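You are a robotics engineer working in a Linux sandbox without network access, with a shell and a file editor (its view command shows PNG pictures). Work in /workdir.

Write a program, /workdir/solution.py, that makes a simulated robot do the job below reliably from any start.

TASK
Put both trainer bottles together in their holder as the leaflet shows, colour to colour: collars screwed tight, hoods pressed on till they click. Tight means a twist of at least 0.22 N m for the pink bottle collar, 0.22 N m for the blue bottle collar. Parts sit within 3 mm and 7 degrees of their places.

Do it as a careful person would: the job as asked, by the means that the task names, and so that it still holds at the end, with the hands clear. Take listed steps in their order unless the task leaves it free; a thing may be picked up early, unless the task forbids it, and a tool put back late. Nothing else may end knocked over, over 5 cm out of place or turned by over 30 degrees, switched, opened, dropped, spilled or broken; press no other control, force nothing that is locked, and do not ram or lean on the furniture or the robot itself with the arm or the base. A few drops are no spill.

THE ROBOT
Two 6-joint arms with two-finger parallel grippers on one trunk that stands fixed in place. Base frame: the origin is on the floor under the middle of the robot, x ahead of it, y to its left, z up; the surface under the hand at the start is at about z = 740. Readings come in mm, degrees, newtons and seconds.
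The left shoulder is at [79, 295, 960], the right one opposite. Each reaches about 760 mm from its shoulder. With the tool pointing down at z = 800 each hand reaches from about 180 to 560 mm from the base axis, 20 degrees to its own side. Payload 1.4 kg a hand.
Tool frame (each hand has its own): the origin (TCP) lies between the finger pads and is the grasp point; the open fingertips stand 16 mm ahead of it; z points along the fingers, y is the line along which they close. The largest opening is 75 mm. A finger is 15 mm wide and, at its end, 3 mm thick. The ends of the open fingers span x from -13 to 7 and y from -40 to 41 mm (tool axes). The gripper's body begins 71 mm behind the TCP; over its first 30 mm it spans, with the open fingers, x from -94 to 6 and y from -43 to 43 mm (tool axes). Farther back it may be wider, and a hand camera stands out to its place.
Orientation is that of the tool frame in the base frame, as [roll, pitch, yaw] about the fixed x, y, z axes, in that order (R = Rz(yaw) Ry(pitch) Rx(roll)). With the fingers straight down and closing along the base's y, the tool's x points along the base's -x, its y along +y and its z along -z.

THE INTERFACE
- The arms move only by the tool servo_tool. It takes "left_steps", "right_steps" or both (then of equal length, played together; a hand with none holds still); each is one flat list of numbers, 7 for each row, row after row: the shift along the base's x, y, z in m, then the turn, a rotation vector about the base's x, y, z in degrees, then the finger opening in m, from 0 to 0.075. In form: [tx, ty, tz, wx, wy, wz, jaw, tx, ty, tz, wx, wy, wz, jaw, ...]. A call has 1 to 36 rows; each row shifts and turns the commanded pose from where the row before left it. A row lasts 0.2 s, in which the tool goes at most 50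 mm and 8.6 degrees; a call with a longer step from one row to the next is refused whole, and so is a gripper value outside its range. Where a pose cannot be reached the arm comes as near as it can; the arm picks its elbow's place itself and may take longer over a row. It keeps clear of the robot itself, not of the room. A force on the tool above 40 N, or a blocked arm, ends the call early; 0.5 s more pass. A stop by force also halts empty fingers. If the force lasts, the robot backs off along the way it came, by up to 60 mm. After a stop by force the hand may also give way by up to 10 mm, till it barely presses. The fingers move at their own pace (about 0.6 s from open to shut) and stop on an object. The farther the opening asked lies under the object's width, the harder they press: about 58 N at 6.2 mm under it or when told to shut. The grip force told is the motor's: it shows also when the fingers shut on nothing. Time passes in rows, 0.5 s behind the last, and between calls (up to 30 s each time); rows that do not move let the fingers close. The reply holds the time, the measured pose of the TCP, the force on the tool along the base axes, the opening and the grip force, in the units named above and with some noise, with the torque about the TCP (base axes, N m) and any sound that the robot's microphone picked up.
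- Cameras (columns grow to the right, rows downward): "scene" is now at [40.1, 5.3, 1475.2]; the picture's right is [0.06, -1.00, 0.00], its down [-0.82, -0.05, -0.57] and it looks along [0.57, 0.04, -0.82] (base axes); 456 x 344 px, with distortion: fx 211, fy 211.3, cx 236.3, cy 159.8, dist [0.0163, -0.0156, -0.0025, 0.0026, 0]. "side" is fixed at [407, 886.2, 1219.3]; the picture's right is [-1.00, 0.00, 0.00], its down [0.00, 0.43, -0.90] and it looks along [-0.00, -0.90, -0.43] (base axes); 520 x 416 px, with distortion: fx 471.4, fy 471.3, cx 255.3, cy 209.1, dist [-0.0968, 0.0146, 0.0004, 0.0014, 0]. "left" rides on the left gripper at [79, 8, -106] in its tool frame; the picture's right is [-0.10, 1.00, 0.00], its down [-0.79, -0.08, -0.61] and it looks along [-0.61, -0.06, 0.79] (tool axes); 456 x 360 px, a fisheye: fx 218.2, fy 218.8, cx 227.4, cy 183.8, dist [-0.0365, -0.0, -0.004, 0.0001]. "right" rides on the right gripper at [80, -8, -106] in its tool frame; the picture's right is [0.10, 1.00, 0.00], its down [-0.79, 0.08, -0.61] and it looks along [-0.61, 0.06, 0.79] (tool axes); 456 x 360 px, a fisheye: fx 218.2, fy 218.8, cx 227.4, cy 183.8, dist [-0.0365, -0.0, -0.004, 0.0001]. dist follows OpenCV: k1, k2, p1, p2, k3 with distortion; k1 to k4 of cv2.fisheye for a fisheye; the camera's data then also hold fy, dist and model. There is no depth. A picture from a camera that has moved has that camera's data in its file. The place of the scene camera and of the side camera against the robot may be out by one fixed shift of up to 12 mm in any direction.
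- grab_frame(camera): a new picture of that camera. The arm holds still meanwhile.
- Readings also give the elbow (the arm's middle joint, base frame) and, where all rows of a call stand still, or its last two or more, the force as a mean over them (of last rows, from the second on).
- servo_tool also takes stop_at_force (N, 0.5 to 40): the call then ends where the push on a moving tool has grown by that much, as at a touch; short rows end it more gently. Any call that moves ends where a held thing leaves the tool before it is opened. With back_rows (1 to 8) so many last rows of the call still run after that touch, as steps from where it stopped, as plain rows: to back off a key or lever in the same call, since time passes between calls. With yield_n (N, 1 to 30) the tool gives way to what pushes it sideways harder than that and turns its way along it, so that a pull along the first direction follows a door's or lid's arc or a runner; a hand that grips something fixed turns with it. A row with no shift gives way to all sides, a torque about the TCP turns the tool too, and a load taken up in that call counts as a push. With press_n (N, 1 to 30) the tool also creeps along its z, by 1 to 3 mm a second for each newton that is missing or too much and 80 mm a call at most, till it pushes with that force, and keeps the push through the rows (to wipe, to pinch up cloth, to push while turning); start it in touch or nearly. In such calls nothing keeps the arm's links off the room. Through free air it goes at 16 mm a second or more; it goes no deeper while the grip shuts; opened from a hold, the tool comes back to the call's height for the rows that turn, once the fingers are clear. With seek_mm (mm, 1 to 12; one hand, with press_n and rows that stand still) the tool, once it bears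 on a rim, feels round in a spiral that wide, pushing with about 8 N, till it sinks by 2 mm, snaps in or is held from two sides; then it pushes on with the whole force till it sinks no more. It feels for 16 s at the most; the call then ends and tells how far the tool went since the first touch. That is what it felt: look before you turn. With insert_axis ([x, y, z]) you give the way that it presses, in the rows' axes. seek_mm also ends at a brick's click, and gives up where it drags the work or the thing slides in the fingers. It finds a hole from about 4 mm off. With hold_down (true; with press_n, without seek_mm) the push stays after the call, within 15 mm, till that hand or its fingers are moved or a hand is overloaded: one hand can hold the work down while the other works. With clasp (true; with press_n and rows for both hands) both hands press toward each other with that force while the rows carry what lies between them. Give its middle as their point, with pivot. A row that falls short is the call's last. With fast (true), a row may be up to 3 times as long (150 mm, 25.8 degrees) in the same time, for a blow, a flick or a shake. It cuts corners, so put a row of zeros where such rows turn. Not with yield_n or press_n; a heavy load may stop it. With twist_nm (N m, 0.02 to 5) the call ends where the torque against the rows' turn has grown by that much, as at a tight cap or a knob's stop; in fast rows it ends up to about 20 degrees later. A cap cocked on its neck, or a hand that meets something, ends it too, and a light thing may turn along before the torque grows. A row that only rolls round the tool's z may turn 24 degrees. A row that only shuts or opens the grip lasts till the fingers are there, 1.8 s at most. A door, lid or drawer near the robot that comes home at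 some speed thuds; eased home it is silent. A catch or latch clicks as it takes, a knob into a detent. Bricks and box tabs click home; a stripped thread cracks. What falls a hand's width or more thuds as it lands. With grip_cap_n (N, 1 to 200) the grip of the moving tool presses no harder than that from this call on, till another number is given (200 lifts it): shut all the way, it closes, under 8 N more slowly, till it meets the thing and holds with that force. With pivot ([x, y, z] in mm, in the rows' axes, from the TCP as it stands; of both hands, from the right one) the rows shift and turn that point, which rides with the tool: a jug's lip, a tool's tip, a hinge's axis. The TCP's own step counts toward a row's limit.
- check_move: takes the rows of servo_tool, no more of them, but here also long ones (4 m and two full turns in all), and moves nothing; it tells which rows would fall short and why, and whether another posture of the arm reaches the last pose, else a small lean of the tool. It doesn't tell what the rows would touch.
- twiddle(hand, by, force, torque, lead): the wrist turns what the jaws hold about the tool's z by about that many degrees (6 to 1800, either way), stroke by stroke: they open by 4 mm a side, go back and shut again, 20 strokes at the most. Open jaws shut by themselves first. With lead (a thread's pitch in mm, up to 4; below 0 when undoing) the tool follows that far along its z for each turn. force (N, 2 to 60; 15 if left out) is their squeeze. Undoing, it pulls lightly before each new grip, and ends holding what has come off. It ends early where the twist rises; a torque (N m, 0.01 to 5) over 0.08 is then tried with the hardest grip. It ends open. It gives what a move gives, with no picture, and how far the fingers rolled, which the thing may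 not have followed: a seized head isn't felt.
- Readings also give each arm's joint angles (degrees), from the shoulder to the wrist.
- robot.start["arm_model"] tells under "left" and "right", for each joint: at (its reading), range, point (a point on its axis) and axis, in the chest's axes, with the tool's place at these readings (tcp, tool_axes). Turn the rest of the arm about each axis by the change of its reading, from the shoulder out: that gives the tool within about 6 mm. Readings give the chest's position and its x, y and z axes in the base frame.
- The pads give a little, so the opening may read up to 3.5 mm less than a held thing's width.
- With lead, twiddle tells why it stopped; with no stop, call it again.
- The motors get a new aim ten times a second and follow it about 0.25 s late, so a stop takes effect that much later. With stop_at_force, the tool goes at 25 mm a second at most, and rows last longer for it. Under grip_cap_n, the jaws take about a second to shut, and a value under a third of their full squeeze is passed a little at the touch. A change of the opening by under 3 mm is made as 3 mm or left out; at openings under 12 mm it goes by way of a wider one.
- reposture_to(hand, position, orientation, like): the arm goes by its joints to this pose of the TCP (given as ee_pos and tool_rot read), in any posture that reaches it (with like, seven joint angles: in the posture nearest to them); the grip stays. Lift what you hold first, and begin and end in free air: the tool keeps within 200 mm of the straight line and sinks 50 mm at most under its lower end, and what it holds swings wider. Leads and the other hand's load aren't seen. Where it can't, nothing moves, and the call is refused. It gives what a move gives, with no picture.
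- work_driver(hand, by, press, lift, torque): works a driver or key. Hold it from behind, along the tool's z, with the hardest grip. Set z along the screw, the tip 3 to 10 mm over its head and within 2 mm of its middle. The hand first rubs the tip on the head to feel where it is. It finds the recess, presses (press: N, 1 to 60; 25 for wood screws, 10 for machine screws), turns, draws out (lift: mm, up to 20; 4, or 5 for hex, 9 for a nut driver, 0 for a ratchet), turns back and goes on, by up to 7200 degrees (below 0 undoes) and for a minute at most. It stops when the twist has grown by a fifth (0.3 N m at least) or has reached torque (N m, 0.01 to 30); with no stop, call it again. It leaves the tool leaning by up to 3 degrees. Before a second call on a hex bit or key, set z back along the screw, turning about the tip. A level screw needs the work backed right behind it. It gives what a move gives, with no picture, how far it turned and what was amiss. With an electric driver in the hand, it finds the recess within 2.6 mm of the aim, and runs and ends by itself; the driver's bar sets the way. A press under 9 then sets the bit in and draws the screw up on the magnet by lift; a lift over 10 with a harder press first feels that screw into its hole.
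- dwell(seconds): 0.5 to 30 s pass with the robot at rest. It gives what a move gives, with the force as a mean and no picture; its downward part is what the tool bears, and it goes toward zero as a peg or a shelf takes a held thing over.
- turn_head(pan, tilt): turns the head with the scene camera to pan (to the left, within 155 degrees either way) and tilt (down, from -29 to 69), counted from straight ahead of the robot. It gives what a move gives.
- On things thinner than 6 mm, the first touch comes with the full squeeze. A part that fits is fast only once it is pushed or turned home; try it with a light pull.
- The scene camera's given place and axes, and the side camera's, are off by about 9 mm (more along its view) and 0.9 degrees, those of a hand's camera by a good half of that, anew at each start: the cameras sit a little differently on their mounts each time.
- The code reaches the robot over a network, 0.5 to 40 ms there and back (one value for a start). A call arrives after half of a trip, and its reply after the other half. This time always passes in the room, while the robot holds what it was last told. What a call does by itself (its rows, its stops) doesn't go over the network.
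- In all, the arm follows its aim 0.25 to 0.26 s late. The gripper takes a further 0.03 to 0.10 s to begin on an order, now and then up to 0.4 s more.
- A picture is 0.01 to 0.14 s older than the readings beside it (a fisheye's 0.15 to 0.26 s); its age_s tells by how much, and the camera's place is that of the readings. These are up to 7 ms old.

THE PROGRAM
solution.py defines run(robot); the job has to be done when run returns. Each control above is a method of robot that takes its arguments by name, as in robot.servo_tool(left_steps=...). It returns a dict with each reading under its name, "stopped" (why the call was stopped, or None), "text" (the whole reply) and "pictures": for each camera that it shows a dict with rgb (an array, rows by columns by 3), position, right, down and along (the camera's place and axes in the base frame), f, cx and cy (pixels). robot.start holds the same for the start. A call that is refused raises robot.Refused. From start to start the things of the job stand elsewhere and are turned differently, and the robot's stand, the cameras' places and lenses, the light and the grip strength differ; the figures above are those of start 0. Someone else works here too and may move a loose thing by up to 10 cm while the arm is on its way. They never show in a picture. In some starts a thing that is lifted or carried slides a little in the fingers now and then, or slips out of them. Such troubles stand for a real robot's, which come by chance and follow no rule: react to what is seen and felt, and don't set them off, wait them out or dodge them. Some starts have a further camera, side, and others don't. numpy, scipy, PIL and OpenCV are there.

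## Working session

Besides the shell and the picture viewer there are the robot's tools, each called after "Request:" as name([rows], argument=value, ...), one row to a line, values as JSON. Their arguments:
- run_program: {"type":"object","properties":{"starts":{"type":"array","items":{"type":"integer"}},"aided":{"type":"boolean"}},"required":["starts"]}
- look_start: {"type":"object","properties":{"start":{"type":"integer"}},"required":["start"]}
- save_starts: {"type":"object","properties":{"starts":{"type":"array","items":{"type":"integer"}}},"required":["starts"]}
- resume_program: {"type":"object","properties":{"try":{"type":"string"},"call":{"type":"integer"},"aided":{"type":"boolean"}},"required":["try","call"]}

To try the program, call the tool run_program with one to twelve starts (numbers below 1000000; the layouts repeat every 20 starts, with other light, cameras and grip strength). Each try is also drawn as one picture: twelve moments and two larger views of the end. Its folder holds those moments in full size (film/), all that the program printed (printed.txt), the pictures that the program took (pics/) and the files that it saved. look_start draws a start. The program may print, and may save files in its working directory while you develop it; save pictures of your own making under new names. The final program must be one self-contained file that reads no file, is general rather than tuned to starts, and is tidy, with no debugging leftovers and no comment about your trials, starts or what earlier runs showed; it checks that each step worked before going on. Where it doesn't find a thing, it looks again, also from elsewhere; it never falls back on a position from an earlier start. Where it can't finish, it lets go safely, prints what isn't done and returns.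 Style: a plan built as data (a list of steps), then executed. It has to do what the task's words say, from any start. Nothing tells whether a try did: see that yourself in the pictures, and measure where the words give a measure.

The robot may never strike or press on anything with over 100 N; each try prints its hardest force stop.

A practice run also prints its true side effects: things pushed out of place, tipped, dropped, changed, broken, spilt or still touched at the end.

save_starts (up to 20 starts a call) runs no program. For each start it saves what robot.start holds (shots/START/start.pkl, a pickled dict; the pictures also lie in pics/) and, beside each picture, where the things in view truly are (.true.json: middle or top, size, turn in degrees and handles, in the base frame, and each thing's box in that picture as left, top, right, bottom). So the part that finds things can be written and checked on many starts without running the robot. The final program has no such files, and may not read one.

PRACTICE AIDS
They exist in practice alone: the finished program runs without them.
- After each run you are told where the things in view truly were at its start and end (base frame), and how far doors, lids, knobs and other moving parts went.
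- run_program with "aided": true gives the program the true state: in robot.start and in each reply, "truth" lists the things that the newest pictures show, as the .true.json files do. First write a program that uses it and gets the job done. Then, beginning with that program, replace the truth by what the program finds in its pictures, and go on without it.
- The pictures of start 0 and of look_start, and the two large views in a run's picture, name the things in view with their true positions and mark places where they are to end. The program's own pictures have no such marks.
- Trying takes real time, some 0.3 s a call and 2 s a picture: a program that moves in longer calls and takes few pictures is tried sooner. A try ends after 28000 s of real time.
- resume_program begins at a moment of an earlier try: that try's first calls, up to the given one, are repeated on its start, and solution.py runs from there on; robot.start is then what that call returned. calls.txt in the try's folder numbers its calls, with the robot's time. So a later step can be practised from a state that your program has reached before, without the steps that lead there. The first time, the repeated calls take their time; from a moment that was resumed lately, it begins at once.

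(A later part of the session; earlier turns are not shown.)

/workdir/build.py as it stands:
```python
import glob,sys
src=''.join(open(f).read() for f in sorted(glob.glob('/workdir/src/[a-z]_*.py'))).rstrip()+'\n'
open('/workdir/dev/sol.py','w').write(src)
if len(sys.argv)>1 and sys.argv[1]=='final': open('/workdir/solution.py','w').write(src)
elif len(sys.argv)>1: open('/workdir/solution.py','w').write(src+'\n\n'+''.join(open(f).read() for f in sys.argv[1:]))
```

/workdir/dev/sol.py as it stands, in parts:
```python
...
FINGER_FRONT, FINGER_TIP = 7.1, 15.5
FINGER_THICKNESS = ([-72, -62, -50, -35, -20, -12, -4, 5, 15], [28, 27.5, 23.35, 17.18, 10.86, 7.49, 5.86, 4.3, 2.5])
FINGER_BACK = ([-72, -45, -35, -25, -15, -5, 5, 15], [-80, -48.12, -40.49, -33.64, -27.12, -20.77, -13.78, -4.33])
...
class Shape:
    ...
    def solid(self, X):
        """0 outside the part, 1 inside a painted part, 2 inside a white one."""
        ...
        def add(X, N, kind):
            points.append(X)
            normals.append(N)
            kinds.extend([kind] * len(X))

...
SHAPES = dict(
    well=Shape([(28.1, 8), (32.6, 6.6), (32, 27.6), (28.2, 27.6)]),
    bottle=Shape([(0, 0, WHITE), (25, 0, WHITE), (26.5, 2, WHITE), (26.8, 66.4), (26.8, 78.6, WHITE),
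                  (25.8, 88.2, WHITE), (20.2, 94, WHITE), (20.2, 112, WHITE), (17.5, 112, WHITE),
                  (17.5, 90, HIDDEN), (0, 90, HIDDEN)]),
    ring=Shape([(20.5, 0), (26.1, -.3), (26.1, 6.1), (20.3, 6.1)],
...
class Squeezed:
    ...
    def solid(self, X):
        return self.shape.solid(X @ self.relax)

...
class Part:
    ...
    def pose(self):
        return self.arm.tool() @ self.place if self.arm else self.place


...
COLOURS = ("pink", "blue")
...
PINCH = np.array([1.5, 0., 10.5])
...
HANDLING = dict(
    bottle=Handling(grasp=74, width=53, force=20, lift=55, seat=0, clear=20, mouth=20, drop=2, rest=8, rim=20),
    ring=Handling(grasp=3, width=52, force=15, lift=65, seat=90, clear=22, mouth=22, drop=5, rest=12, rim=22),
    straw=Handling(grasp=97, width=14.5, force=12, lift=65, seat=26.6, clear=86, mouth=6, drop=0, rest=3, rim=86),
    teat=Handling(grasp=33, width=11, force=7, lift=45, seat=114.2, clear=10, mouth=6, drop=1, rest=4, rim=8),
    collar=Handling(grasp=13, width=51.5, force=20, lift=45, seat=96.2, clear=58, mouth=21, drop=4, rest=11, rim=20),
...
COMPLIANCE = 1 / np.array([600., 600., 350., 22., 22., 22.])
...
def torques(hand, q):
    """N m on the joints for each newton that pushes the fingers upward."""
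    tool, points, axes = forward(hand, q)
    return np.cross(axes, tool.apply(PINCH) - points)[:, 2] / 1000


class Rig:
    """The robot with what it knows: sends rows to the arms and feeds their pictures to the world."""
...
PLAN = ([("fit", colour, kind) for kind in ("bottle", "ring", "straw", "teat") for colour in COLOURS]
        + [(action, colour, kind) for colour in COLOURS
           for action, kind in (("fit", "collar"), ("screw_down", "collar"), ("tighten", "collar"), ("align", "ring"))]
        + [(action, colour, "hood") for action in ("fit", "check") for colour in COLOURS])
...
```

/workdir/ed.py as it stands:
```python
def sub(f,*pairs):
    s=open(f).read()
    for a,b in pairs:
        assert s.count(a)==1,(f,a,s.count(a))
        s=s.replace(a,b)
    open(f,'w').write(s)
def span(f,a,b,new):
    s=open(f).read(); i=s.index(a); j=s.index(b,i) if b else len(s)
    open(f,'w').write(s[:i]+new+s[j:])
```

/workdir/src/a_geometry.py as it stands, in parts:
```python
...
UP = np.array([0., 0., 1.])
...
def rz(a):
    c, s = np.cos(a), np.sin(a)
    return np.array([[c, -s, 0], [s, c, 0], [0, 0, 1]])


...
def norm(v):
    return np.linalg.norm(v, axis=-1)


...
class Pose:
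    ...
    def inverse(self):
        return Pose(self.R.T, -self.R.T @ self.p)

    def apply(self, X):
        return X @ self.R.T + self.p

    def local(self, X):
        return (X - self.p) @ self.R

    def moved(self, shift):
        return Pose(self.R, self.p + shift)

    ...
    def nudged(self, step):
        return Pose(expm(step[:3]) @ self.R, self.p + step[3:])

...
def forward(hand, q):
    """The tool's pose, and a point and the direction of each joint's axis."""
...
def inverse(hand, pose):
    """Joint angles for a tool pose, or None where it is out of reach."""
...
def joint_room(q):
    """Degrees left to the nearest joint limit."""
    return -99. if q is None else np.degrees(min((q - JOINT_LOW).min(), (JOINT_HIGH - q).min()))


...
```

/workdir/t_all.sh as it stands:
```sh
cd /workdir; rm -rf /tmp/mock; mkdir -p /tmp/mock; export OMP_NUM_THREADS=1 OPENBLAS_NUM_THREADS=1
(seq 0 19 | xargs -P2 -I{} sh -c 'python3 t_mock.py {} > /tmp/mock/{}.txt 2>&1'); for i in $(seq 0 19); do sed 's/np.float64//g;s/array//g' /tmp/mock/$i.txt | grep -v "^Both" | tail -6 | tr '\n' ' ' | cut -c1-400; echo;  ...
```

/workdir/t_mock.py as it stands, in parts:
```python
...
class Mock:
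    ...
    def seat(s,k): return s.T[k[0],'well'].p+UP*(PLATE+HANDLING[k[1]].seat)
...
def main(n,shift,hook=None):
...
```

```bash
cd /workdir; cat t_mock.py; cat dev/hooks.py; cat dev/x5.py; cat ed.py
```

```text
"""Kinematic mock with perfect sight: python3 t_mock.py layout [dx dy] [-v]"""
import sys,os,pickle,time,traceback; sys.path.insert(0,'/workdir'); sys.path.insert(0,'/workdir/dev')
import numpy as np, sol as S, tl
from sol import *
from tools import truth_poses
from scipy.spatial.transform import Rotation
V='-v' in sys.argv; R='-r' in sys.argv; os.makedirs('/tmp/mockpics',exist_ok=True)
COL=dict(pink=(225,120,140),blue=(50,110,185),green=(70,170,100),yellow=(225,185,90),white=(232,232,230),dark=(30,30,30))
class Mock:
    class Refused(Exception): pass
    def __init__(s,n,shift):
        s.start=pickle.load(open(f'/workdir/shots/{n}/start.pkl','rb')); s.pose={h:read_pose(s.start,h) for h in SIDE}; s.jaw={h:75 for h in SIDE}; s.t=0; s.calls=0; s.pics=0
        tp=truth_poses(tl.truth(n)); s.T={k:sorted(v,key=lambda t:-t.p[1]*(1 if k[0]=='pink' else -1))[0] for k,v in tp.items()}
        for c in COLOURS: s.T[c,'well']=s.T[c,'well'].moved(np.r_[shift,0])
        s.arm={h:Arm(h,s.start) for h in SIDE}; s.held={h:None for h in SIDE}; s.left=dict(pink=430.,blue=700.); s.wind=dict.fromkeys(COLOURS,0.); s.on=set(); s.heard=None; s.snapped=set(); s.push=dict.fromkeys(SIDE,0); s.worst=(99,)
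        s.peak=dict.fromkeys(COLOURS,0.); s.discs=[Pose(np.eye(3),s.T[c,'ring'].p) for c in COLOURS]
    def tool(s,h): return s.arm[h].tool(inverse(h,s.pose[h]))
    def seat(s,k): return s.T[k[0],'well'].p+UP*(PLATE+HANDLING[k[1]].seat)
    def reply(s):
        r=dict(stopped=None,time_s=s.t,text='',heard=s.heard); s.heard=None
        for h,p in s.pose.items():
            q=np.degrees(inverse(h,p)); g=SIDE[h]; k=s.held[h] and s.held[h][0]
            r.update({h+'_ee_pos':list(p.p),h+'_tool_rot':list(Rotation.from_matrix(p.R).as_euler('xyz',degrees=True)),h+'_joint angles':[-g*q[0],q[1],0,q[2],q[3],90-g*q[4],-g*q[5]],
              h+'_gripper_width':HANDLING[k[1]].width-1 if k else s.jaw[h],h+'_grip_force':15*bool(k),h+'_contact_force':[0,0,s.push[h]],h+'_wrist_torque':[0,0,s.wind[k[0]]*(1 if k[1]=='collar' else -1) if k else 0]})
        return r
    def row(s,h,r):
        before=s.tool(h); s.pose[h]=s.pose[h].nudged(np.r_[np.radians(r[3:6]),r[:3]*1000]); s.jaw[h]=r[6]*1000
        q=inverse(h,s.pose[h]); assert joint_room(q)>-4.5,('unreachable row',h,q)
        tool=s.tool(h)
        if s.held[h]:
            k,place=s.held[h]; c=k[0]
            if s.jaw[h]>HANDLING[k[1]].width:
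                s.held[h]=None; s.wind[c]=0
                if norm((s.T[k].p-s.seat(k))[:2])<3:
                    s.on.add(k); s.T[k]=Pose(rz(s.T[k].yaw),s.seat(k)+UP*(s.left[c]/120*(k[1]=='collar')+3*(k[1]=='hood' and c not in s.snapped)))
            elif k[1]=='collar' and norm((s.T[k].p-s.seat(k))[:2])<3 and s.T[k].p[2]<s.seat(k)[2]+7:
                d=-np.degrees(before.gap(tool)[2]); used=min(max(d,0),s.left[c]); s.left[c]-=used; d-=used
                if s.held[OTHER[h]]: s.wind[c]+=d/30; s.peak[c]=max(s.peak[c],s.wind[c])
                else:
                    assert d>-.5 or s.peak[c]>.22,('unscrews',d)
                    for kk in ('bottle','ring'): s.T[c,kk]=Pose(rz(-np.radians(d))@s.T[c,kk].R,s.T[c,kk].p)
                s.T[k]=Pose(rz(s.T[k].yaw),s.seat(k)+UP*s.left[c]/120)
            elif k not in s.on or k[1]!='bottle': s.T[k]=tool@place
        else:
            for k,P in s.T.items():
                if k[1]!='well' and s.jaw[h]<HANDLING[k[1]].width and s.was[h]>HANDLING[k[1]].width:
                    d=P.local(tool.apply(PINCH))
                    if norm(d[:2])<3 and abs(d[2]-HANDLING[k[1]].grasp+9*(k[1]=='bottle'))<(11 if k[1]=='bottle' else 3): s.held[h]=k,tool.inverse()@P
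            s.push[h]=0
            for c in COLOURS:
                d=s.T[c,'hood'].local(tool.apply(np.array([FINGER_FRONT,0,FINGER_TIP])))
                if s.jaw[h]<1 and not s.held[h] and norm(d[:2])<4 and d[2]<44:
                    s.push[h]=4*(44-d[2])
                    if s.push[h]>17 and c not in s.snapped: s.snapped.add(c); s.heard='snap'; s.T[c,'hood']=s.T[c,'hood'].moved(-3*UP)
        s.was=dict(s.jaw)
    was=dict(left=75,right=75)
    def servo_tool(s,**kw):
        rows={h:np.reshape(kw[h+'_steps'],(-1,7)) for h in SIDE if h+'_steps' in kw}; n=len(next(iter(rows.values()))); assert 0<n<=36
        for i in range(n):
            for h,R in rows.items():
                assert np.linalg.norm(R[i,:3])<=.05 and np.linalg.norm(R[i,3:6])<=8.6,R[i]
                s.row(h,R[i])
            B=[np.r_[placed(s.tool(h),gripper_balls(max(s.jaw[h],53*bool(s.held[h])))),link_balls(s.arm[h],inverse(h,s.pose[h]))] for h in SIDE]
            s.worst=min(s.worst,(round(gap(*B),1),s.calls))
        s.t+=n*.2+.5; s.calls+=1
        return s.reply()
    cache={}
    def grab_frame(s,camera):
        s.pics+=1; s.t+=.3; s.calls+=1
        if not R: return dict(pictures={camera:s.start['pictures'][camera]})
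        arm=s.arm[camera]; cam=s.tool(camera)@arm.mount(); lens=arm.lens; rep=s.reply(); width=lambda h:rep[h+'_gripper_width']
        if camera not in s.cache: v,u=np.indices(lens.size); s.cache[camera]=lens.rays(np.c_[u.ravel(),v.ravel()].astype(float))
        local=s.cache[camera]; rays=local@cam.R.T; key=camera,round(width(camera))
        if key not in s.cache:
            m=arm.gripper_mask(key[1],3).ravel(); d=np.full(len(rays),np.inf); d[m]=first_hit(Gripper(key[1]),Pose(np.eye(3),np.zeros(3)),arm.mount().p,local[m]@arm.mount().R.T)[0]; s.cache[key]=d
        depth=s.cache[key].copy(); im=np.where(np.isfinite(depth)[:,None],np.float32([30,30,30]),np.float32([170,172,165]))
        things=[(Gripper(width(OTHER[camera])),s.tool(OTHER[camera]),'dark')]+[(DISC,P,'white') for P in s.discs]
        for k,P in s.T.items():
            part=Part(k[1],k[0],P)
            for h in SIDE:
                if s.held[h] and s.held[h][0]==k: s.arm[h].jaw=width(h); part.arm=s.arm[h]; part.place=s.held[h][1]
            things.append((part.shape,P,part.paint))
        for shape,P,paint in things:
            d,what=first_hit(shape,P,cam.p,rays); k=np.nonzero(d<depth)[0]; depth[k]=d[k]; im[k]=COL[paint]
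            if shape is SHAPES['bottle']: z=P.local(cam.p+rays[k]*d[k,None])[:,2]; im[k[(z<66.4)|(z>78.6)]]=COL['white']
        im=cv2.GaussianBlur(im.reshape(*lens.size,3),(0,0),.7)+np.random.default_rng(s.pics).normal(0,1.5,(*lens.size,3))
        im=np.clip(im,0,255).astype(np.uint8); cv2.imwrite(f'/tmp/mockpics/{s.calls:04d}.png',im[::-1,::-1,::-1]) if V else 0
        return dict(pictures={camera:dict(rgb=im)})
def main(n,shift,hook=None):
    os.chdir('/workdir'); m=Mock(n,shift)
    def sync(w):
        for k,p in w.parts.items(): p.place=p.arm.tool().inverse()@m.T[k] if p.arm else m.T[k]
    def observe(w,shot,parts=None): sync(w); return {p:1. for p in w.known()}
    def survey(s):
        s.tour(np.zeros(3)); sync(s.world); s.world.note_fixtures()
    def calib(w,shots): w.cov[:54,:54]=np.diag(np.r_[Arm.SPREAD,Arm.SPREAD]**2)*np.diag(np.tile(np.r_[np.full(21,.01),np.ones(6)],2))
    if R: S.World.calibrate=calib
    else: S.Rig.survey=survey; S.World.observe=observe; S.World.refit=lambda w,*a:(sync(w),True)[1]; S.World.find=lambda w,*a:sync(w)
    if hook: hook(m)
    for name in ('fit','screw_down','tighten','align','click','check'):
        def wrapd(f,name=name):
            def g(s,part):
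                t,c=m.t,time.process_time()
                try: f(s,part)
                except Stuck:
                    if V: traceback.print_exc()
                    raise
                finally:
                    if V: print(f'  {name} {part}: {m.t-t:.0f} s, cpu {time.process_time()-c:.1f}',m.worst,flush=True)
            return g
        setattr(S.Worker,name,wrapd(getattr(S.Worker,name)))
    t0=time.time(); print('== layout',n,shift,[m.T[c,'well'].p[:2].round() for c in COLOURS],flush=True)
    S.run(m); print('   t',round(m.t),'calls',m.calls,'pics',m.pics,'cpu',round(time.time()-t0),'on',len(m.on),'snap',len(m.snapped),{c:round(v,2) for c,v in m.peak.items()},'ring err',[round(np.degrees(wrap(m.T[c,'ring'].yaw-m.T[c,'well'].yaw,np.pi)),1) for c in COLOURS],'gap',m.worst,flush=True)
if __name__=='__main__':
    a=[float(v) for v in sys.argv[1:] if v not in('-v','-r')]; main(int(a[0]),a[1:3] or [0,0])
# ---- development harness
import pickle, os, time, sys, traceback
np.set_printoptions(precision=1, suppress=True, linewidth=200)
def P(*a):
    with open('out.txt','a') as f: print(*a,file=f)
class Proxy:
    """Counts the calls and logs them."""
    def __init__(s,robot,n=0): s.r=robot; s.start=robot.start; s.Refused=robot.Refused; s.n=n; s.truth=None; s.t=0; pickle.dump(robot.start,open('start.pkl','wb'))
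    def __getattr__(s,name):
        def call(**kw):
            r=getattr(s.r,name)(**kw); s.n+=1
            if r.get('truth'): s.truth=r['truth']
            s.t=r.get('time_s',s.t)
            e={k:v for k,v in r.items() if k not in('pictures','text','arm_model')}
            if name=='grab_frame': e['png']=cv2.imencode('.png',r['pictures'][kw['camera']]['rgb'])[1]
            else: e['text']=r.get('text')
            with open('calls.pkl','ab') as f: pickle.dump((s.n,name,kw,e),f)
            if r.get('stopped'): P('   STOP',s.n,r['stopped'])
            if r.get('heard'): P('   HEARD',s.n,r['heard'])
            if name!='grab_frame':
                odd=[l for l in (r.get('text') or '').split('\n') if not l.startswith(('left_','right_','time_s','chest','head pan','stops so far','left joints','right joints','heard'))]
                if odd: P('   TEXT',s.n,odd)
            return r
        return call
def freeze(w):
    return dict(x={h:a.x.copy() for h,a in w.arms.items()},q={h:(a.q.copy(),a.jaw) for h,a in w.arms.items()},cov=w.cov.astype(np.float64),last={a.hand:q for a,q in w.last_seen.items()},
        parts={k:(None if p.place is None else (p.place.R.copy(),p.place.p.copy()),p.arm.hand if p.arm else None,p.fitted,w.slot[p].start) for k,p in w.parts.items()},
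        stands={(p.colour,p.kind):s for p,s in w.stands.items()},back=w.back,trays={c:(t.R,t.p) for c,t in w.trays.items()},wb={h:a.white_balance for h,a in w.arms.items()},mount={h:(a.nominal_mount.R,a.nominal_mount.p) for h,a in w.arms.items()})
def thaw(w,d):
    for h,a in w.arms.items():
        a.x=d['x'][h].copy(); a.q,a.jaw=d['q'][h]; a.white_balance=d['wb'][h]; a.nominal_mount=Pose(*d['mount'][h]); w.last_seen[a]=d['last'][h]
    for k,p in w.parts.items():
        pl,h,p.fitted,st=d['parts'][k]; p.place=None if pl is None else Pose(pl[0].copy(),pl[1].copy()); p.arm=w.arms[h] if h else None; w.slot[p]=slice(st,st+6)
    if d['cov'] is not None: w.cov=d['cov'].copy()
    w.stands={w.parts[k]:s for k,s in d['stands'].items()}; w.back=d['back']; w.trays={c:Pose(*t) for c,t in d.get('trays',{}).items()}
def truth_of(T,part):
    key={'well':'holder','teat':'wide teat','straw':'straw','bottle':part.colour+' trainer','ring':part.colour+' handle','collar':part.colour+' bottle collar','hood':part.colour+' teat hood'}[part.kind]
    T=[t for t in T or [] if key in t['name']]
    if not T: return None
    t=min(T,key=lambda t:norm(np.array(t['centre'])-part.pose.p)); c=np.array(t['centre'],float)
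    if part.kind=='well': c=c+rz(np.radians(t['yaw']))[:,0]*(-65 if part.colour=='pink' else 65)
    return c,t
class Dev:
    def save_state(s,tag):
        pickle.dump(dict(n=s.robot.n,world=freeze(s.world),aim={h:(a.R,a.p) for h,a in s.aim.items()},jaw=dict(s.jaw),way_out={h:(a.R,a.p) for h,a in s.way_out.items()},taken={(p.colour,p.kind):(a.R,a.p) for p,a in s.taken_from.items()},heard=s.heard,extra=getattr(s,'extra',None)),open(f'state_{tag}.pkl','wb')); P(f'#### state {tag} call {s.robot.n} t={s.robot.t}')
    def load_state(s,path):
        d=pickle.load(open(path,'rb')); thaw(s.world,d['world']); s.aim={h:Pose(*a) for h,a in d['aim'].items()}; s.jaw=d['jaw']; s.robot.n=d['n']; s.extra=d['extra']; s.note(s.robot.start)
        s.way_out={h:Pose(*a) for h,a in d.get('way_out',{}).items()}; s.taken_from={s.world.parts[k]:Pose(*a) for k,a in d.get('taken',{}).items()}; s.heard=d.get('heard','')
    def look(s,hand):
        shot=s.shoot(hand); before=freeze(s.world); before['cov']=before['cov'].astype(np.float32); sup=s.world.observe(shot); after=freeze(s.world); after['cov']=None
        with open('looks.pkl','ab') as f: pickle.dump((s.robot.n,hand,before,after,{(p.colour,p.kind):v for p,v in sup.items()}),f)
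        txt=''
        for p in s.world.known():
            if p.arm and all(q.place is not None for q in s.world.parts.values() if q.kind in('well','bottle')):
                seat=s.world.seat(p); txt+=f' | held {p.kind} {sup.get(p,-1):.2f} in {p.place.p} lean {p.pose.lean:.1f} off {p.pose.p-seat.p}'
                a,b=truth_of(s.robot.truth,p),truth_of(s.robot.truth,s.world.parts[p.colour,'well' if p.kind=='bottle' else 'bottle'])
                if a and b: txt+=f" true {(a[0]-b[0])[:2]} z{a[1]['foot_top_z']} t{a[1]['tilt']}"
        P(f'  look {s.robot.n} {hand[0]}',' '.join(f'{p.colour[0]}{p.kind[:2]}{v*10:.0f}' for p,v in sup.items()),txt)
        return sup
    def report(s,colour=None):
        for p in s.world.known():
            a=truth_of(s.robot.truth,p)
            if colour is None or p.colour==colour and (p.fitted or p.kind=='well'):
                P('     ',p,p.pose.p,f'lean {p.pose.lean:.1f} yaw {np.degrees(p.pose.yaw):.0f}',*(() if a is None else ('true',a[0],a[1]['foot_top_z'],a[1]['yaw'],a[1]['tilt'])))
    def status(s,hand,tag=''):
        m=read_pose(s.reading,hand); g=m.gap(s.aim[hand]); r=s.reading
        P(f'   {tag} n{s.robot.n} z {s.arms[hand].tool().p[2]:.1f} lag {g[3:]} {np.degrees(g[:3])} F {r[hand+"_contact_force"]} T {r[hand+"_wrist_torque"]} w {r[hand+"_gripper_width"]} g {r[hand+"_grip_force"]}')
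    def yaws(s,c,kinds=KINDS):
        out=''
        for k in kinds:
            p=s.world.parts[c,k]; a=p.place is not None and truth_of(s.robot.truth,p)
            if a and (p.fitted or p.arm or k=='well'): out+=f" {k[:2]} {a[0]} y{a[1]['yaw']:.0f} t{a[1]['tilt']}"
        P('     T',out)
def resumed(cls,robot,d,tag):
    now=robot.start; p=Proxy(robot); p.start=pickle.load(open(f'/workdir/runs/{d}/start.pkl','rb')); pickle.dump(p.start,open('start.pkl','wb'))
    s=cls(p); p.start=now; s.load_state(f'/workdir/runs/{d}/state_{tag}.pkl'); return s
class X(Dev,Worker):
    back_test=False
    def fingers(s,hand,jaw,force=None):
        Worker.fingers(s,hand,jaw,force); s.status(hand,f'fingers {hand} {jaw} {force}')
    def handles(s,colour,turn=0.):
        y=Worker.handles(s,colour,turn); P('  handles',round(y,1)); s.yaws(colour,('well','bottle','ring','collar')); return y
    def wring(s,collar,way):
        axis=s.world.seat(collar).p; o=OTHER[way.hand]; log=[(round(s.torque(way.hand,axis),2),round(-s.torque(o,axis),2))]; tight=False
        path=s.spiral(collar,way.stroke,2)
        for k,tool in enumerate(path):
            s.trace(way.hand,[tool],rest=3); log.append((round(s.torque(way.hand,axis),2),round(-s.torque(o,axis),2)))
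            if min(s.torque(way.hand,axis),-s.torque(o,axis))>TWIST: tight=True; break
        P('  wring',way.hand,[(float(a),float(b)) for a,b in log],tight)
        if tight and s.back_test and collar.colour=='blue':
            s.back_test=False; s.shoot(way.hand); s.yaws(collar.colour,('well','bottle','ring','collar'))
            for j in range(1,12):
                tool=path[k].turned(rz(np.radians(2*j)),axis)
                s.trace(way.hand,[tool],rest=3); P('   back',2*j,round(s.torque(way.hand,axis),2),round(-s.torque(o,axis),2)); s.shoot(way.hand); s.yaws(collar.colour,('bottle','collar'))
            return False
        return tight
    def recover(s):
        P('  RECOVER',s.robot.n); Worker.recover(s); s.report()
def logged(name):
    def f(s,part):
        P(f'===== {name} {part} call {s.robot.n} t={s.robot.t} cpu={time.process_time():.0f}')
        try: getattr(Worker,name)(s,part)
        except (Stuck,s.robot.Refused) as e: P('  FAIL',name,part,e); s.save_state(f'fail_{name}_{part.colour}_{part.kind}_{s.robot.n}'); raise
        s.yaws(part.colour); s.save_state(f'{name}_{part.colour}_{part.kind}')
    return f
for _n in ('fit','screw_down','tighten','align','click','check'): setattr(X,_n,logged(_n))
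def run(robot):
    s,done=X(Proxy(robot)),set()
    s.back_test=os.getcwd()[-2:] in ('60','65')
    try:
        s.survey(); s.save_state('survey'); s.report()
        execute(s,PLAN,done)
        s.finish()
    except Exception: P(traceback.format_exc()); print(traceback.format_exc()[-300:])
    print('left',len(PLAN)-len(done),'t',s.robot.t,'calls',s.robot.n)
def sub(f,*pairs):
    s=open(f).read()
    for a,b in pairs:
        assert s.count(a)==1,(f,a,s.count(a))
        s=s.replace(a,b)
    open(f,'w').write(s)
def span(f,a,b,new):
    s=open(f).read(); i=s.index(a); j=s.index(b,i) if b else len(s)
    open(f,'w').write(s[:i]+new+s[j:])
```

```bash
cd /workdir; cat > e4.py <<'EOF'
from ed import *
sub('t_mock.py',
("s.peak=dict.fromkeys(COLOURS,0.);","s.cmd=dict(s.pose); s.pen=(0,); s.peak=dict.fromkeys(COLOURS,0.);"),
("""s.pose[h]=s.pose[h].nudged(np.r_[np.radians(r[3:6]),r[:3]*1000]); s.jaw[h]=r[6]*1000
        q=inverse(h,s.pose[h]); assert joint_room(q)>-4.5,('unreachable row',h,q)
        tool=s.tool(h)
""","""s.pose[h]=s.cmd[h]=s.cmd[h].nudged(np.r_[np.radians(r[3:6]),r[:3]*1000]); s.jaw[h]=r[6]*1000
        q=inverse(h,s.pose[h]); assert joint_room(q)>-4.5,('unreachable row',h,q)
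        tool=s.tool(h); s.push[h]=0
        if s.held[h] and s.held[h][0][1] in ('hood','collar') and norm((s.T[s.held[h][0]].p-s.seat(s.held[h][0]))[:2])<3:
            k,place=s.held[h]; c=k[0]
            for _ in range(2):
                floor=s.seat(k)[2]+(s.left[c]/120 if k[1]=='collar' else 3*(c not in s.snapped))
                give=(COMPLIANCE)*torques(h,q); z=lambda F:(s.arm[h].tool(q+F*give)@place).p[2]
                F=max(0,(floor-z(0))/(z(1)-z(0)))
                if k[1]=='hood' and F>17 and c not in s.snapped: s.snapped.add(c); s.heard='snap'
            s.push[h]=F; s.pose[h]=forward(h,q+F*give)[0]; tool=s.tool(h)
        B=np.array([(x,side*(max(s.jaw[h],HANDLING[s.held[h][0][1]].width if s.held[h] else 0)/2+y),z) for side in (1,-1) for z in np.arange(15,-60,-3.) for x in np.linspace(FINGER_FRONT,np.interp(z,*FINGER_BACK),5) for y in (0.8,np.interp(z,*FINGER_THICKNESS))])
        for k,P in s.T.items():
            if not(s.held[h] and s.held[h][0]==k) and s.jaw[h]>=s.was[h] and s.jaw[h]>12 or s.held[h] and s.held[h][0]!=k:
                if norm(P.p-tool.p)<250:
                    X=P.local(tool.apply(B)); n=int((SHAPES[k[1]].solid(X)>0).sum())
                    if n: s.pen=max(s.pen,(n,k,s.calls))
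"""),
("""            s.push[h]=0
            for c in COLOURS:
                d=s.T[c,'hood'].local(tool.apply(np.array([FINGER_FRONT,0,FINGER_TIP])))
                if s.jaw[h]<1 and not s.held[h] and norm(d[:2])<4 and d[2]<44:
                    s.push[h]=4*(44-d[2])
                    if s.push[h]>17 and c not in s.snapped: s.snapped.add(c); s.heard='snap'; s.T[c,'hood']=s.T[c,'hood'].moved(-3*UP)
""",""),
("'align','click','check'","'align','check'"),
("'gap',m.worst,flush","'gap',m.worst,'pen',m.pen,flush"))
EOF
python3 e4.py; python3 build.py; time python3 t_mock.py 0 -v
```

```text
== layout 0 [0, 0] [array([472., 134.]), array([490.,   6.])]
  fit pink bottle: 29 s, cpu 0.9 (np.float64(36.1), 43)
  fit blue bottle: 27 s, cpu 0.9 (np.float64(35.9), 73)
  fit pink ring: 31 s, cpu 0.9 (np.float64(35.9), 73)
  fit blue ring: 29 s, cpu 1.3 (np.float64(35.9), 73)
  fit pink straw: 28 s, cpu 1.0 (np.float64(33.9), 134)
  fit blue straw: 28 s, cpu 0.9 (np.float64(15.9), 181)
  fit pink teat: 26 s, cpu 1.0 (np.float64(15.9), 181)
  fit blue teat: 27 s, cpu 0.9 (np.float64(15.9), 181)
  fit pink collar: 34 s, cpu 1.4 (np.float64(15.9), 181)
  screw_down pink collar: 45 s, cpu 1.2 (np.float64(15.9), 181)
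  tighten pink collar: 66 s, cpu 2.3 (np.float64(15.9), 181)
  align pink ring: 30 s, cpu 1.1 (np.float64(15.9), 181)
  fit blue collar: 35 s, cpu 1.4 (np.float64(15.9), 181)
  screw_down blue collar: 81 s, cpu 2.1 (np.float64(15.9), 181)
  tighten blue collar: 71 s, cpu 2.6 (np.float64(15.9), 181)
  align blue ring: 1 s, cpu 0.0 (np.float64(15.9), 181)
  fit pink hood: 33 s, cpu 1.2 (np.float64(15.9), 181)
fit pink hood: the pink hood has not clicked
  fit pink hood: 21 s, cpu 0.3 (np.float64(15.9), 181)
fit pink hood: the pink hood has not clicked
  fit pink hood: 21 s, cpu 0.3 (np.float64(15.9), 181)
fit pink hood: the pink hood has not clicked
  fit pink hood: 22 s, cpu 0.4 (np.float64(15.9), 181)
fit pink hood: the pink hood has not clicked
  fit pink hood: 21 s, cpu 0.3 (np.float64(15.9), 181)
fit pink hood: the pink hood has not clicked
Not done: fit pink hood, fit blue hood, check pink hood, check blue hood
   t 840 calls 745 pics 339 cpu 25 on 10 snap 0 {'pink': np.float64(0.48), 'blue': np.float64(0.49)} ring err [np.float64(-0.0), np.float64(1.9)] gap (np.float64(15.9), 181) pen (0,)Traceback (most recent call last):
  File "/workdir/t_mock.py", line 112, in g
    try: f(s,part)
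         ~^^^^^^^^
  File "/workdir/dev/sol.py", line 1759, in fit
    self.press(part)
    ~~~~~~~~~~^^^^^^
  File "/workdir/dev/sol.py", line 1786, in press
    raise Stuck(f"the {hood} has not clicked")
sol.Stuck: the pink hood has not clicked
Traceback (most recent call last):
  File "/workdir/t_mock.py", line 112, in g
    try: f(s,part)
         ~^^^^^^^^
  File "/workdir/dev/sol.py", line 1759, in fit
    self.press(part)
    ~~~~~~~~~~^^^^^^
  File "/workdir/dev/sol.py", line 1786, in press
    raise Stuck(f"the {hood} has not clicked")
sol.Stuck: the pink hood has not clicked
Traceback (most recent call last):
  File "/workdir/t_mock.py", line 112, in g
    try: f(s,part)
         ~^^^^^^^^
  File "/workdir/dev/sol.py", line 1759, in fit
    self.press(part)
    ~~~~~~~~~~^^^^^^
  File "/workdir/dev/sol.py", line 1786, in press
    raise Stuck(f"the {hood} has not clicked")
sol.Stuck: the pink hood has not clicked
Traceback (most recent call last):
  File "/workdir/t_mock.py", line 112, in g
    try: f(s,part)
         ~^^^^^^^^
  File "/workdir/dev/sol.py", line 1759, in fit
    self.press(part)
    ~~~~~~~~~~^^^^^^
  File "/workdir/dev/sol.py", line 1786, in press
    raise Stuck(f"the {hood} has not clicked")
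sol.Stuck: the pink hood has not clicked
Traceback (most recent call last):
  File "/workdir/t_mock.py", line 112, in g
    try: f(s,part)
         ~^^^^^^^^
  File "/workdir/dev/sol.py", line 1759, in fit
    self.press(part)
    ~~~~~~~~~~^^^^^^
  File "/workdir/dev/sol.py", line 1786, in press
    raise Stuck(f"the {hood} has not clicked")
sol.Stuck: the pink hood has not clicked

real	0m24.983s
user	0m25.045s
sys	0m0.124s
```

```bash
cd /workdir; cat > /tmp/dbg.py <<'EOF'
import sys; sys.path.insert(0,'/workdir'); sys.argv=['x','0']
import t_mock as M, numpy as np
np.set_printoptions(precision=2,suppress=True)
S=M.S
S.PLAN[:]=[('fit','pink','bottle'),('fit','pink','hood')]; S.TRIES=1
def hook(m):
    f=S.Rig.send
    def send(s,paths,**kw):
        r=f(s,paths,**kw)
        h=s.world.parts['pink','hood']
        if h.arm: print(m.calls,m.T['pink','hood'].p-m.seat(('pink','hood')),m.push,round(m.T['pink','hood'].lean,1))
        return r
    S.Rig.send=send
M.main(0,[0,0],hook)
EOF
python3 /tmp/dbg.py
```

```text
== layout 0 [0, 0] [array([472., 134.]), array([490.,   6.])]
55 [-34.95 242.63 -64.2 ] {'left': 0, 'right': 0} 0.0
57 [-34.95 242.63 -64.2 ] {'left': 0, 'right': 0} 0.0
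59 [-0.05  0.02 59.  ] {'left': 0, 'right': 0} 0.0
62 [-0.05  0.02 44.  ] {'left': 0, 'right': 0} 0.0
65 [-0.05  0.02 18.99] {'left': 0, 'right': 0} 0.0
68 [-0.05  0.02 10.99] {'left': 0, 'right': 0} 0.0
71 [ 1.28 -0.51  3.  ] {'left': np.float64(1.6020926013070085), 'right': 0} 0.3
72 [-1.18  0.48 -0.87] {'left': 0, 'right': 0} 0.3
75 [ 3.88 -1.56  3.06] {'left': np.float64(6.203269158685566), 'right': 0} 1.0
76 [-9.36  3.76 -4.28] {'left': 0, 'right': 0} 2.4
77 [-6.08  2.44 -7.86] {'left': 0, 'right': 0} 1.6
78 [-6.08  2.44 -7.86] {'left': 0, 'right': 0} 1.6
fit pink hood: the pink hood has not clicked
79 [-0.05  0.02 59.  ] {'left': 0, 'right': 0} 0.0
80 [-35.01 242.62 -64.22] {'left': 0, 'right': 0} 0.0
81 [-35.01 242.62 -73.23] {'left': 0, 'right': 0} 0.0
82 [-35.01 242.62 -82.25] {'left': 0, 'right': 0} 0.0
83 [-35.02 242.62 -91.27] {'left': 0, 'right': 0} 0.0
84 [ -35.02  242.62 -100.28] {'left': 0, 'right': 0} 0.0
85 [ -35.02  242.62 -109.3 ] {'left': 0, 'right': 0} 0.0
86 [ -35.02  242.62 -118.32] {'left': 0, 'right': 0} 0.0
87 [ -35.02  242.62 -118.32] {'left': 0, 'right': 0} 0.0
Not done: fit pink hood
   t 101 calls 90 pics 42 cpu 2 on 1 snap 0 {'pink': 0.0, 'blue': 0.0} ring err [np.float64(-7.0), np.float64(-3.0)] gap (np.float64(36.1), 43) pen (0,)
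```

```bash
cd /workdir; cat > e5.py <<'EOF'
from ed import *
span('t_mock.py',"        if s.held[h] and s.held[h][0][1] in ('hood','collar') and","        B=np.array([(x,side",
"""        if s.held[h] and s.held[h][0][1] in ('hood','collar') and norm((s.T[s.held[h][0]].p-s.seat(s.held[h][0]))[:2])<3 and s.T[s.held[h][0]].p[2]<s.seat(s.held[h][0])[2]+7:
            k,place=s.held[h]; c=k[0]; t,pts,ax=forward(h,q); Jt=np.cross(ax,t.apply(PINCH)-pts)/1000
            at=lambda F:(s.arm[h].tool(q+COMPLIANCE*(Jt@F))@place).p
            A=np.array([at(e)-at(0*e) for e in np.eye(3)]).T
            for _ in range(2):
                floor=s.seat(k)+UP*(s.left[c]/120 if k[1]=='collar' else 3*(c not in s.snapped))
                F=np.linalg.solve(A+.15*np.diag([1,1,0]),floor-at(np.zeros(3)))
                if F[2]<0: F=np.r_[np.linalg.solve(A[:2,:2]+.15*np.eye(2),(floor-at(np.zeros(3)))[:2]),0]
                if k[1]=='hood' and F[2]>17 and c not in s.snapped: s.snapped.add(c); s.heard='snap'
            s.side=max(s.side,round(norm(F[:2]),1)); s.push[h]=F[2]; s.pose[h]=forward(h,q+COMPLIANCE*(Jt@F))[0]; tool=s.tool(h)
""")
sub('t_mock.py',("s.pen=(0,);","s.pen=(0,); s.side=0;"),("'pen',m.pen,","'pen',m.pen,'side',m.side,"))
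EOF
python3 e5.py; sed -i 's/m.push,round/m.push,m.side,round/' /tmp/dbg.py; python3 /tmp/dbg.py
```

```text
== layout 0 [0, 0] [array([472., 134.]), array([490.,   6.])]
55 [-34.95 242.63 -64.2 ] {'left': 0, 'right': 0} 0 0.0
57 [-34.95 242.63 -64.2 ] {'left': 0, 'right': 0} 0 0.0
59 [-0.05  0.02 59.  ] {'left': 0, 'right': 0} 0 0.0
62 [-0.05  0.02 44.  ] {'left': 0, 'right': 0} 0 0.0
65 [-0.05  0.02 18.99] {'left': 0, 'right': 0} 0 0.0
68 [-0.05  0.02 10.99] {'left': 0, 'right': 0} 0 0.0
71 [ 0.08 -0.03  3.  ] {'left': np.float64(2.3463615172398042), 'right': 0} 0.6 0.1
72 [ 0.3  -0.12  3.02] {'left': np.float64(9.019239760719215), 'right': 0} 2.3 0.2
73 [ 0.46 -0.18  3.03] {'left': np.float64(14.665081339842716), 'right': 0} 3.7 0.2
76 [ 0.46 -0.18  3.03] {'left': np.float64(14.665081339842716), 'right': 0} 3.7 0.2
77 [ 0.03 -0.01  0.13] {'left': np.float64(12.555565336858562), 'right': 0} 3.7 0.3
78 [ 0.   -0.    0.13] {'left': np.float64(0.0), 'right': 0} 3.7 0.3
79 [0. 0. 0.] {'left': 0, 'right': 0} 3.7 0.0
Both bottles are put together.
   t 87 calls 84 pics 44 cpu 2 on 2 snap 1 {'pink': 0.0, 'blue': 0.0} ring err [np.float64(-7.0), np.float64(-3.0)] gap (np.float64(33.2), 79) pen (0,) side 3.7
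```

```bash
cd /workdir; time sh t_all.sh
```

```text
== layout 0 [0, 0] [([472., 134.]), ([490.,   6.])]    t 690 calls 616 pics 274 cpu 25 on 12 snap 2 {'pink': (0.48), 'blue': (0.49)} ring err [(0.0), (1.9)] gap ((15.9), 181) pen (0,) side 5.0 

== layout 1 [0, 0] [([388., 121.]), ([484.,  35.])]    t 735 calls 644 pics 284 cpu 28 on 12 snap 2 {'pink': (0.48), 'blue': (0.48)} ring err [(0.0), (0.0)] gap ((-24.7), 369) pen (0,) side 4.6 

== layout 2 [0, 0] [([548., -57.]), ([520.,  71.])]    t 745 calls 648 pics 285 cpu 24 on 12 snap 2 {'pink': (0.49), 'blue': (0.48)} ring err [(-0.1), (0.0)] gap ((17.4), 234) pen (0,) side 6.7 

== layout 3 [0, 0] [([358.,  92.]), ([470.,  27.])]    t 734 calls 656 pics 288 cpu 27 on 12 snap 2 {'pink': (0.49), 'blue': (0.48)} ring err [(0.0), (0.0)] gap ((6.2), 543) pen (0,) side 4.9 

    s.row(h,R[i])     ~~~~~^^^^^^^^   File "/workdir/t_mock.py", line 28, in row     q=inverse(h,s.pose[h]); assert joint_room(q)>-4.5,('unreachable row',h,q)                                    ^^^^^^^^^^^^^^^^^^ AssertionError: ('unreachable row', 'right', ([1. , 0.2, 1. , 5. , 0.8, 0.4])) 

== layout 5 [0, 0] [([457., -38.]), ([ 513., -154.])]    t 735 calls 651 pics 287 cpu 24 on 12 snap 2 {'pink': (0.49), 'blue': (0.49)} ring err [(0.0), (0.0)] gap ((-2.3), 373) pen (0,) side 4.9 

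== layout 6 [0, 0] [([496.,  59.]), ([366.,  45.])]    t 724 calls 630 pics 279 cpu 25 on 12 snap 2 {'pink': (0.48), 'blue': (0.48)} ring err [(0.0), (0.0)] gap ((14.4), 152) pen (0,) side 3.8 

== layout 7 [0, 0] [([377.,  -6.]), ([263.,  58.])]    t 748 calls 628 pics 278 cpu 39 on 12 snap 2 {'pink': (0.48), 'blue': (0.49)} ring err [(0.0), (0.0)] gap ((2.3), 523) pen (0,) side 4.2 

tighten pink collar: out of the left arm's reach tighten pink collar: out of the left arm's reach tighten pink collar: out of the left arm's reach tighten pink collar: out of the left arm's reach Not done: tighten pink collar, align pink ring, fit blue collar, screw down blue collar, tighten blue collar, align blue ring, fit pink hood, fit blue hood, check pink hood, check blue hood    t 671 calls

tighten pink collar: out of the left arm's reach tighten pink collar: out of the left arm's reach tighten pink collar: out of the left arm's reach tighten pink collar: out of the left arm's reach Not done: tighten pink collar, align pink ring, fit blue collar, screw down blue collar, tighten blue collar, align blue ring, fit pink hood, fit blue hood, check pink hood, check blue hood    t 635 calls

tighten pink collar: out of the right arm's reach tighten pink collar: out of the right arm's reach tighten pink collar: out of the right arm's reach tighten pink collar: out of the right arm's reach Not done: tighten pink collar, align pink ring, fit blue collar, screw down blue collar, tighten blue collar, align blue ring, fit pink hood, fit blue hood, check pink hood, check blue hood    t 653 c

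== layout 11 [0, 0] [([ 339., -110.]), ([435., -24.])]    t 731 calls 630 pics 279 cpu 29 on 12 snap 2 {'pink': (0.49), 'blue': (0.49)} ring err [(0.0), (0.0)] gap ((9.6), 366) pen (0,) side 3.4 

tighten pink collar: out of the right arm's reach tighten pink collar: out of the right arm's reach tighten pink collar: out of the right arm's reach tighten pink collar: out of the right arm's reach Not done: tighten pink collar, align pink ring, fit blue collar, screw down blue collar, tighten blue collar, align blue ring, fit pink hood, fit blue hood, check pink hood, check blue hood    t 655 c

tighten pink collar: out of the right arm's reach tighten pink collar: out of the right arm's reach tighten pink collar: out of the right arm's reach The hands are not clear: out of the right arm's reach Not done: tighten pink collar, align pink ring, fit blue collar, screw down blue collar, tighten blue collar, align blue ring, fit pink hood, fit blue hood, check pink hood, check blue hood    t 5

== layout 14 [0, 0] [([306.,  -8.]), ([430.,  30.])]    t 732 calls 633 pics 281 cpu 26 on 12 snap 2 {'pink': (0.49), 'blue': (0.49)} ring err [(0.0), (0.0)] gap ((5.1), 530) pen (0,) side 4.6 

== layout 15 [0, 0] [([468.,   5.]), ([338.,  -5.])]    t 722 calls 633 pics 281 cpu 26 on 12 snap 2 {'pink': (0.49), 'blue': (0.49)} ring err [(0.0), (0.0)] gap ((-0.2), 529) pen (0,) side 4.3 

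== layout 16 [0, 0] [([419.,  61.]), ([549.,  67.])]    t 756 calls 676 pics 294 cpu 24 on 12 snap 2 {'pink': (0.48), 'blue': (0.49)} ring err [(0.0), (-0.1)] gap ((10.6), 360) pen (0,) side 6.7 

== layout 17 [0, 0] [([278.,  22.]), ([376., -64.])]    t 726 calls 614 pics 274 cpu 34 on 12 snap 2 {'pink': (0.49), 'blue': (0.49)} ring err [(0.0), (0.0)] gap ((-5.7), 511) pen (0,) side 4.8 

== layout 18 [0, 0] [([ 487., -128.]), ([471.,   2.])]    t 752 calls 653 pics 285 cpu 26 on 12 snap 2 {'pink': (0.49), 'blue': (0.49)} ring err [(0.0), (0.0)] gap ((-1.0), 540) pen (0,) side 6.6 

tighten pink collar: out of the right arm's reach tighten pink collar: out of the right arm's reach tighten pink collar: out of the right arm's reach tighten pink collar: out of the right arm's reach Not done: tighten pink collar, align pink ring, fit blue collar, screw down blue collar, tighten blue collar, align blue ring, fit pink hood, fit blue hood, check pink hood, check blue hood    t 668 c

real	4m38.393s
user	8m53.006s
sys	0m1.879s
```

```bash
cd /workdir; python3 t_mock.py 8 -v 2>&1 | grep -A22 -m1 Traceback; cat /tmp/mock/4.txt | tail -32
```

```text
Traceback (most recent call last):
  File "/workdir/t_mock.py", line 114, in g
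    try: f(s,part)
         ~^^^^^^^^
  File "/workdir/dev/sol.py", line 1876, in tighten
    self.grasp_collar(collar, way)
    ~~~~~~~~~~~~~~~~~^^^^^^^^^^^^^
  File "/workdir/dev/sol.py", line 1806, in grasp_collar
    self.grasp(way.hand, collar, grip, 45, TWIST_GRIP)
    ~~~~~~~~~~^^^^^^^^^^^^^^^^^^^^^^^^^^^^^^^^^^^^^^^^
  File "/workdir/dev/sol.py", line 1646, in grasp
    self.approach(hand, part, grip, rise * UP)
    ~~~~~~~~~~~~~^^^^^^^^^^^^^^^^^^^^^^^^^^^^^
  File "/workdir/dev/sol.py", line 1620, in approach
    stops += bool(self.glide(hand, goal(0), stop_at_force=10))
                  ~~~~~~~~~~^^^^^^^^^^^^^^^^^^^^^^^^^^^^^^^^^
  File "/workdir/dev/sol.py", line 1493, in glide
    target = forward(hand, self.postures(hand, goal))[0].nudged(lag)
                           ~~~~~~~~~~~~~^^^^^^^^^^^^
  File "/workdir/dev/sol.py", line 1458, in postures
    raise Stuck(f"out of the {hand} arm's reach")
sol.Stuck: out of the left arm's reach
  tighten pink collar: 47 s, cpu 1.8 (np.float64(17.5), 234)
tighten pink collar: out of the right arm's reach
Traceback (most recent call last):
  File "/workdir/t_mock.py", line 125, in <module>
    a=[float(v) for v in sys.argv[1:] if v not in('-v','-r')]; main(int(a[0]),a[1:3] or [0,0])
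                                                               ~~~~^^^^^^^^^^^^^^^^^^^^^^^^^^^
  File "/workdir/t_mock.py", line 123, in main
    S.run(m); print('   t',round(m.t),'calls',m.calls,'pics',m.pics,'cpu',round(time.time()-t0),'on',len(m.on),'snap',len(m.snapped),{c:round(v,2) for c,v in m.peak.items()},'ring err',[round(np.degrees(wrap(m.T[c,'ring'].yaw-m.T[c,'well'].yaw,np.pi)),1) for c in COLOURS],'gap',m.worst,'pen',m.pen,'side',m.side,flush=True)
    ~~~~~^^^
  File "/workdir/dev/sol.py", line 1967, in run
    worker.finish()
    ~~~~~~~~~~~~~^^
  File "/workdir/dev/sol.py", line 1927, in finish
    self.put_back(part)
    ~~~~~~~~~~~~~^^^^^^
  File "/workdir/dev/sol.py", line 1743, in put_back
    self.travel(arm.hand, self.postures(arm.hand, goal.moved(UP * rise)))
    ~~~~~~~~~~~^^^^^^^^^^^^^^^^^^^^^^^^^^^^^^^^^^^^^^^^^^^^^^^^^^^^^^^^^^
  File "/workdir/dev/sol.py", line 1480, in travel
    self.follow(hand, way)
    ~~~~~~~~~~~^^^^^^^^^^^
  File "/workdir/dev/sol.py", line 1483, in follow
    stopped = self.send({hand: self.sweep(hand, way)})
  File "/workdir/dev/sol.py", line 1414, in send
    reply = self.robot.servo_tool(**{hand + "_steps": self.rows(hand, stretches[hand]) for hand in paths},
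  File "/workdir/t_mock.py", line 72, in servo_tool
    s.row(h,R[i])
    ~~~~~^^^^^^^^
  File "/workdir/t_mock.py", line 28, in row
    q=inverse(h,s.pose[h]); assert joint_room(q)>-4.5,('unreachable row',h,q)
                                   ^^^^^^^^^^^^^^^^^^
AssertionError: ('unreachable row', 'right', array([1. , 0.2, 1. , 5. , 0.8, 0.4]))
```

```bash
cd /workdir; cat > e6.py <<'EOF'
from ed import *
sub('t_mock.py',("""        for k,p in w.parts.items(): p.place=p.arm.tool().inverse()@m.T[k] if p.arm else m.T[k]
""","""        for k,p in w.parts.items():
            T=m.T[k]
            if p.place is not None and k[1]!='ring' and T.lean<15: T=Pose(T.R@rz(p.pose.yaw-T.yaw),T.p)
            p.place=p.arm.tool().inverse()@T if p.arm else T
"""),("'gap',m.worst,'pen'","'gap',m.worst,'pen'"))
EOF
python3 e6.py; time sh t_all.sh | grep -v '^$'
```

```text
== layout 0 [0, 0] [([472., 134.]), ([490.,   6.])]    t 689 calls 616 pics 274 cpu 24 on 12 snap 2 {'pink': (0.48), 'blue': (0.48)} ring err [(0.0), (1.9)] gap ((15.9), 181) pen (0,) side 5.0 
== layout 1 [0, 0] [([388., 121.]), ([484.,  35.])]    t 732 calls 644 pics 284 cpu 27 on 12 snap 2 {'pink': (0.48), 'blue': (0.48)} ring err [(0.0), (0.0)] gap ((15.2), 72) pen (0,) side 4.6 
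== layout 2 [0, 0] [([548., -57.]), ([520.,  71.])]    t 743 calls 648 pics 285 cpu 24 on 12 snap 2 {'pink': (0.48), 'blue': (0.48)} ring err [(-0.1), (0.0)] gap ((17.4), 234) pen (0,) side 6.7 
== layout 3 [0, 0] [([358.,  92.]), ([470.,  27.])]    t 734 calls 656 pics 288 cpu 26 on 12 snap 2 {'pink': (0.48), 'blue': (0.48)} ring err [(0.0), (0.0)] gap ((15.6), 181) pen (0,) side 4.9 
== layout 4 [0, 0] [([235.,  41.]), ([365.,  45.])]    t 732 calls 620 pics 276 cpu 37 on 12 snap 2 {'pink': (0.49), 'blue': (0.48)} ring err [(0.0), (0.0)] gap ((14.3), 151) pen (0,) side 3.5 
== layout 5 [0, 0] [([457., -38.]), ([ 513., -154.])]    t 732 calls 651 pics 287 cpu 24 on 12 snap 2 {'pink': (0.48), 'blue': (0.48)} ring err [(0.0), (0.0)] gap ((15.0), 151) pen (0,) side 4.9 
== layout 6 [0, 0] [([496.,  59.]), ([366.,  45.])]    t 724 calls 630 pics 279 cpu 26 on 12 snap 2 {'pink': (0.48), 'blue': (0.48)} ring err [(0.0), (0.0)] gap ((14.4), 152) pen (0,) side 3.4 
== layout 7 [0, 0] [([377.,  -6.]), ([263.,  58.])]    t 748 calls 628 pics 278 cpu 40 on 12 snap 2 {'pink': (0.48), 'blue': (0.49)} ring err [(0.0), (0.0)] gap ((18.0), 182) pen (0,) side 3.7 
== layout 8 [0, 0] [([509., -60.]), ([389., -12.])]    t 747 calls 650 pics 285 cpu 29 on 12 snap 2 {'pink': (0.49), 'blue': (0.48)} ring err [(0.0), (0.0)] gap ((17.5), 234) pen (0,) side 5.6 
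== layout 9 [0, 0] [([437.,  85.]), ([539., 165.])]    t 748 calls 649 pics 285 cpu 27 on 12 snap 2 {'pink': (0.49), 'blue': (0.48)} ring err [(0.0), (0.0)] gap ((15.4), 72) pen (0,) side 7.6 
== layout 10 [0, 0] [([399., 114.]), ([389., -16.])]    t 715 calls 626 pics 277 cpu 27 on 12 snap 2 {'pink': (0.49), 'blue': (0.49)} ring err [(0.0), (0.0)] gap ((17.2), 236) pen (0,) side 3.6 
== layout 11 [0, 0] [([ 339., -110.]), ([435., -24.])]    t 730 calls 630 pics 279 cpu 30 on 12 snap 2 {'pink': (0.48), 'blue': (0.49)} ring err [(0.0), (0.0)] gap ((15.4), 152) pen (0,) side 3.4 
== layout 12 [0, 0] [([512.,  56.]), ([390., 100.])]    t 734 calls 645 pics 284 cpu 25 on 12 snap 2 {'pink': (0.48), 'blue': (0.48)} ring err [(0.0), (0.0)] gap ((14.7), 152) pen (0,) side 5.1 
== layout 13 [0, 0] [([414.,  97.]), ([286., 121.])]    t 744 calls 624 pics 276 cpu 34 on 12 snap 2 {'pink': (0.48), 'blue': (0.48)} ring err [(0.0), (0.0)] gap ((16.1), 182) pen (0,) side 3.2 
== layout 14 [0, 0] [([306.,  -8.]), ([430.,  30.])]    t 730 calls 633 pics 281 cpu 28 on 12 snap 2 {'pink': (0.49), 'blue': (0.48)} ring err [(0.0), (0.0)] gap ((13.8), 181) pen (0,) side 4.6 
== layout 15 [0, 0] [([468.,   5.]), ([338.,  -5.])]    t 720 calls 633 pics 281 cpu 28 on 12 snap 2 {'pink': (0.48), 'blue': (0.49)} ring err [(0.0), (0.0)] gap ((16.8), 151) pen (0,) side 4.3 
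== layout 16 [0, 0] [([419.,  61.]), ([549.,  67.])]    t 755 calls 676 pics 294 cpu 25 on 12 snap 2 {'pink': (0.48), 'blue': (0.48)} ring err [(0.0), (-0.1)] gap ((15.9), 661) pen (0,) side 6.7 
== layout 17 [0, 0] [([278.,  22.]), ([376., -64.])]    t 725 calls 614 pics 274 cpu 35 on 12 snap 2 {'pink': (0.48), 'blue': (0.49)} ring err [(0.0), (0.0)] gap ((15.6), 73) pen (0,) side 4.8 
== layout 18 [0, 0] [([ 487., -128.]), ([471.,   2.])]    t 749 calls 653 pics 285 cpu 27 on 12 snap 2 {'pink': (0.49), 'blue': (0.48)} ring err [(0.0), (0.0)] gap ((10.5), 331) pen (0,) side 6.6 
== layout 19 [0, 0] [([276., 124.]), ([350.,  18.])]    t 721 calls 619 pics 276 cpu 31 on 12 snap 2 {'pink': (0.48), 'blue': (0.48)} ring err [(0.0), (0.0)] gap ((16.7), 569) pen (0,) side 4.3 
real	5m1.492s
user	9m33.536s
sys	0m2.443s
```

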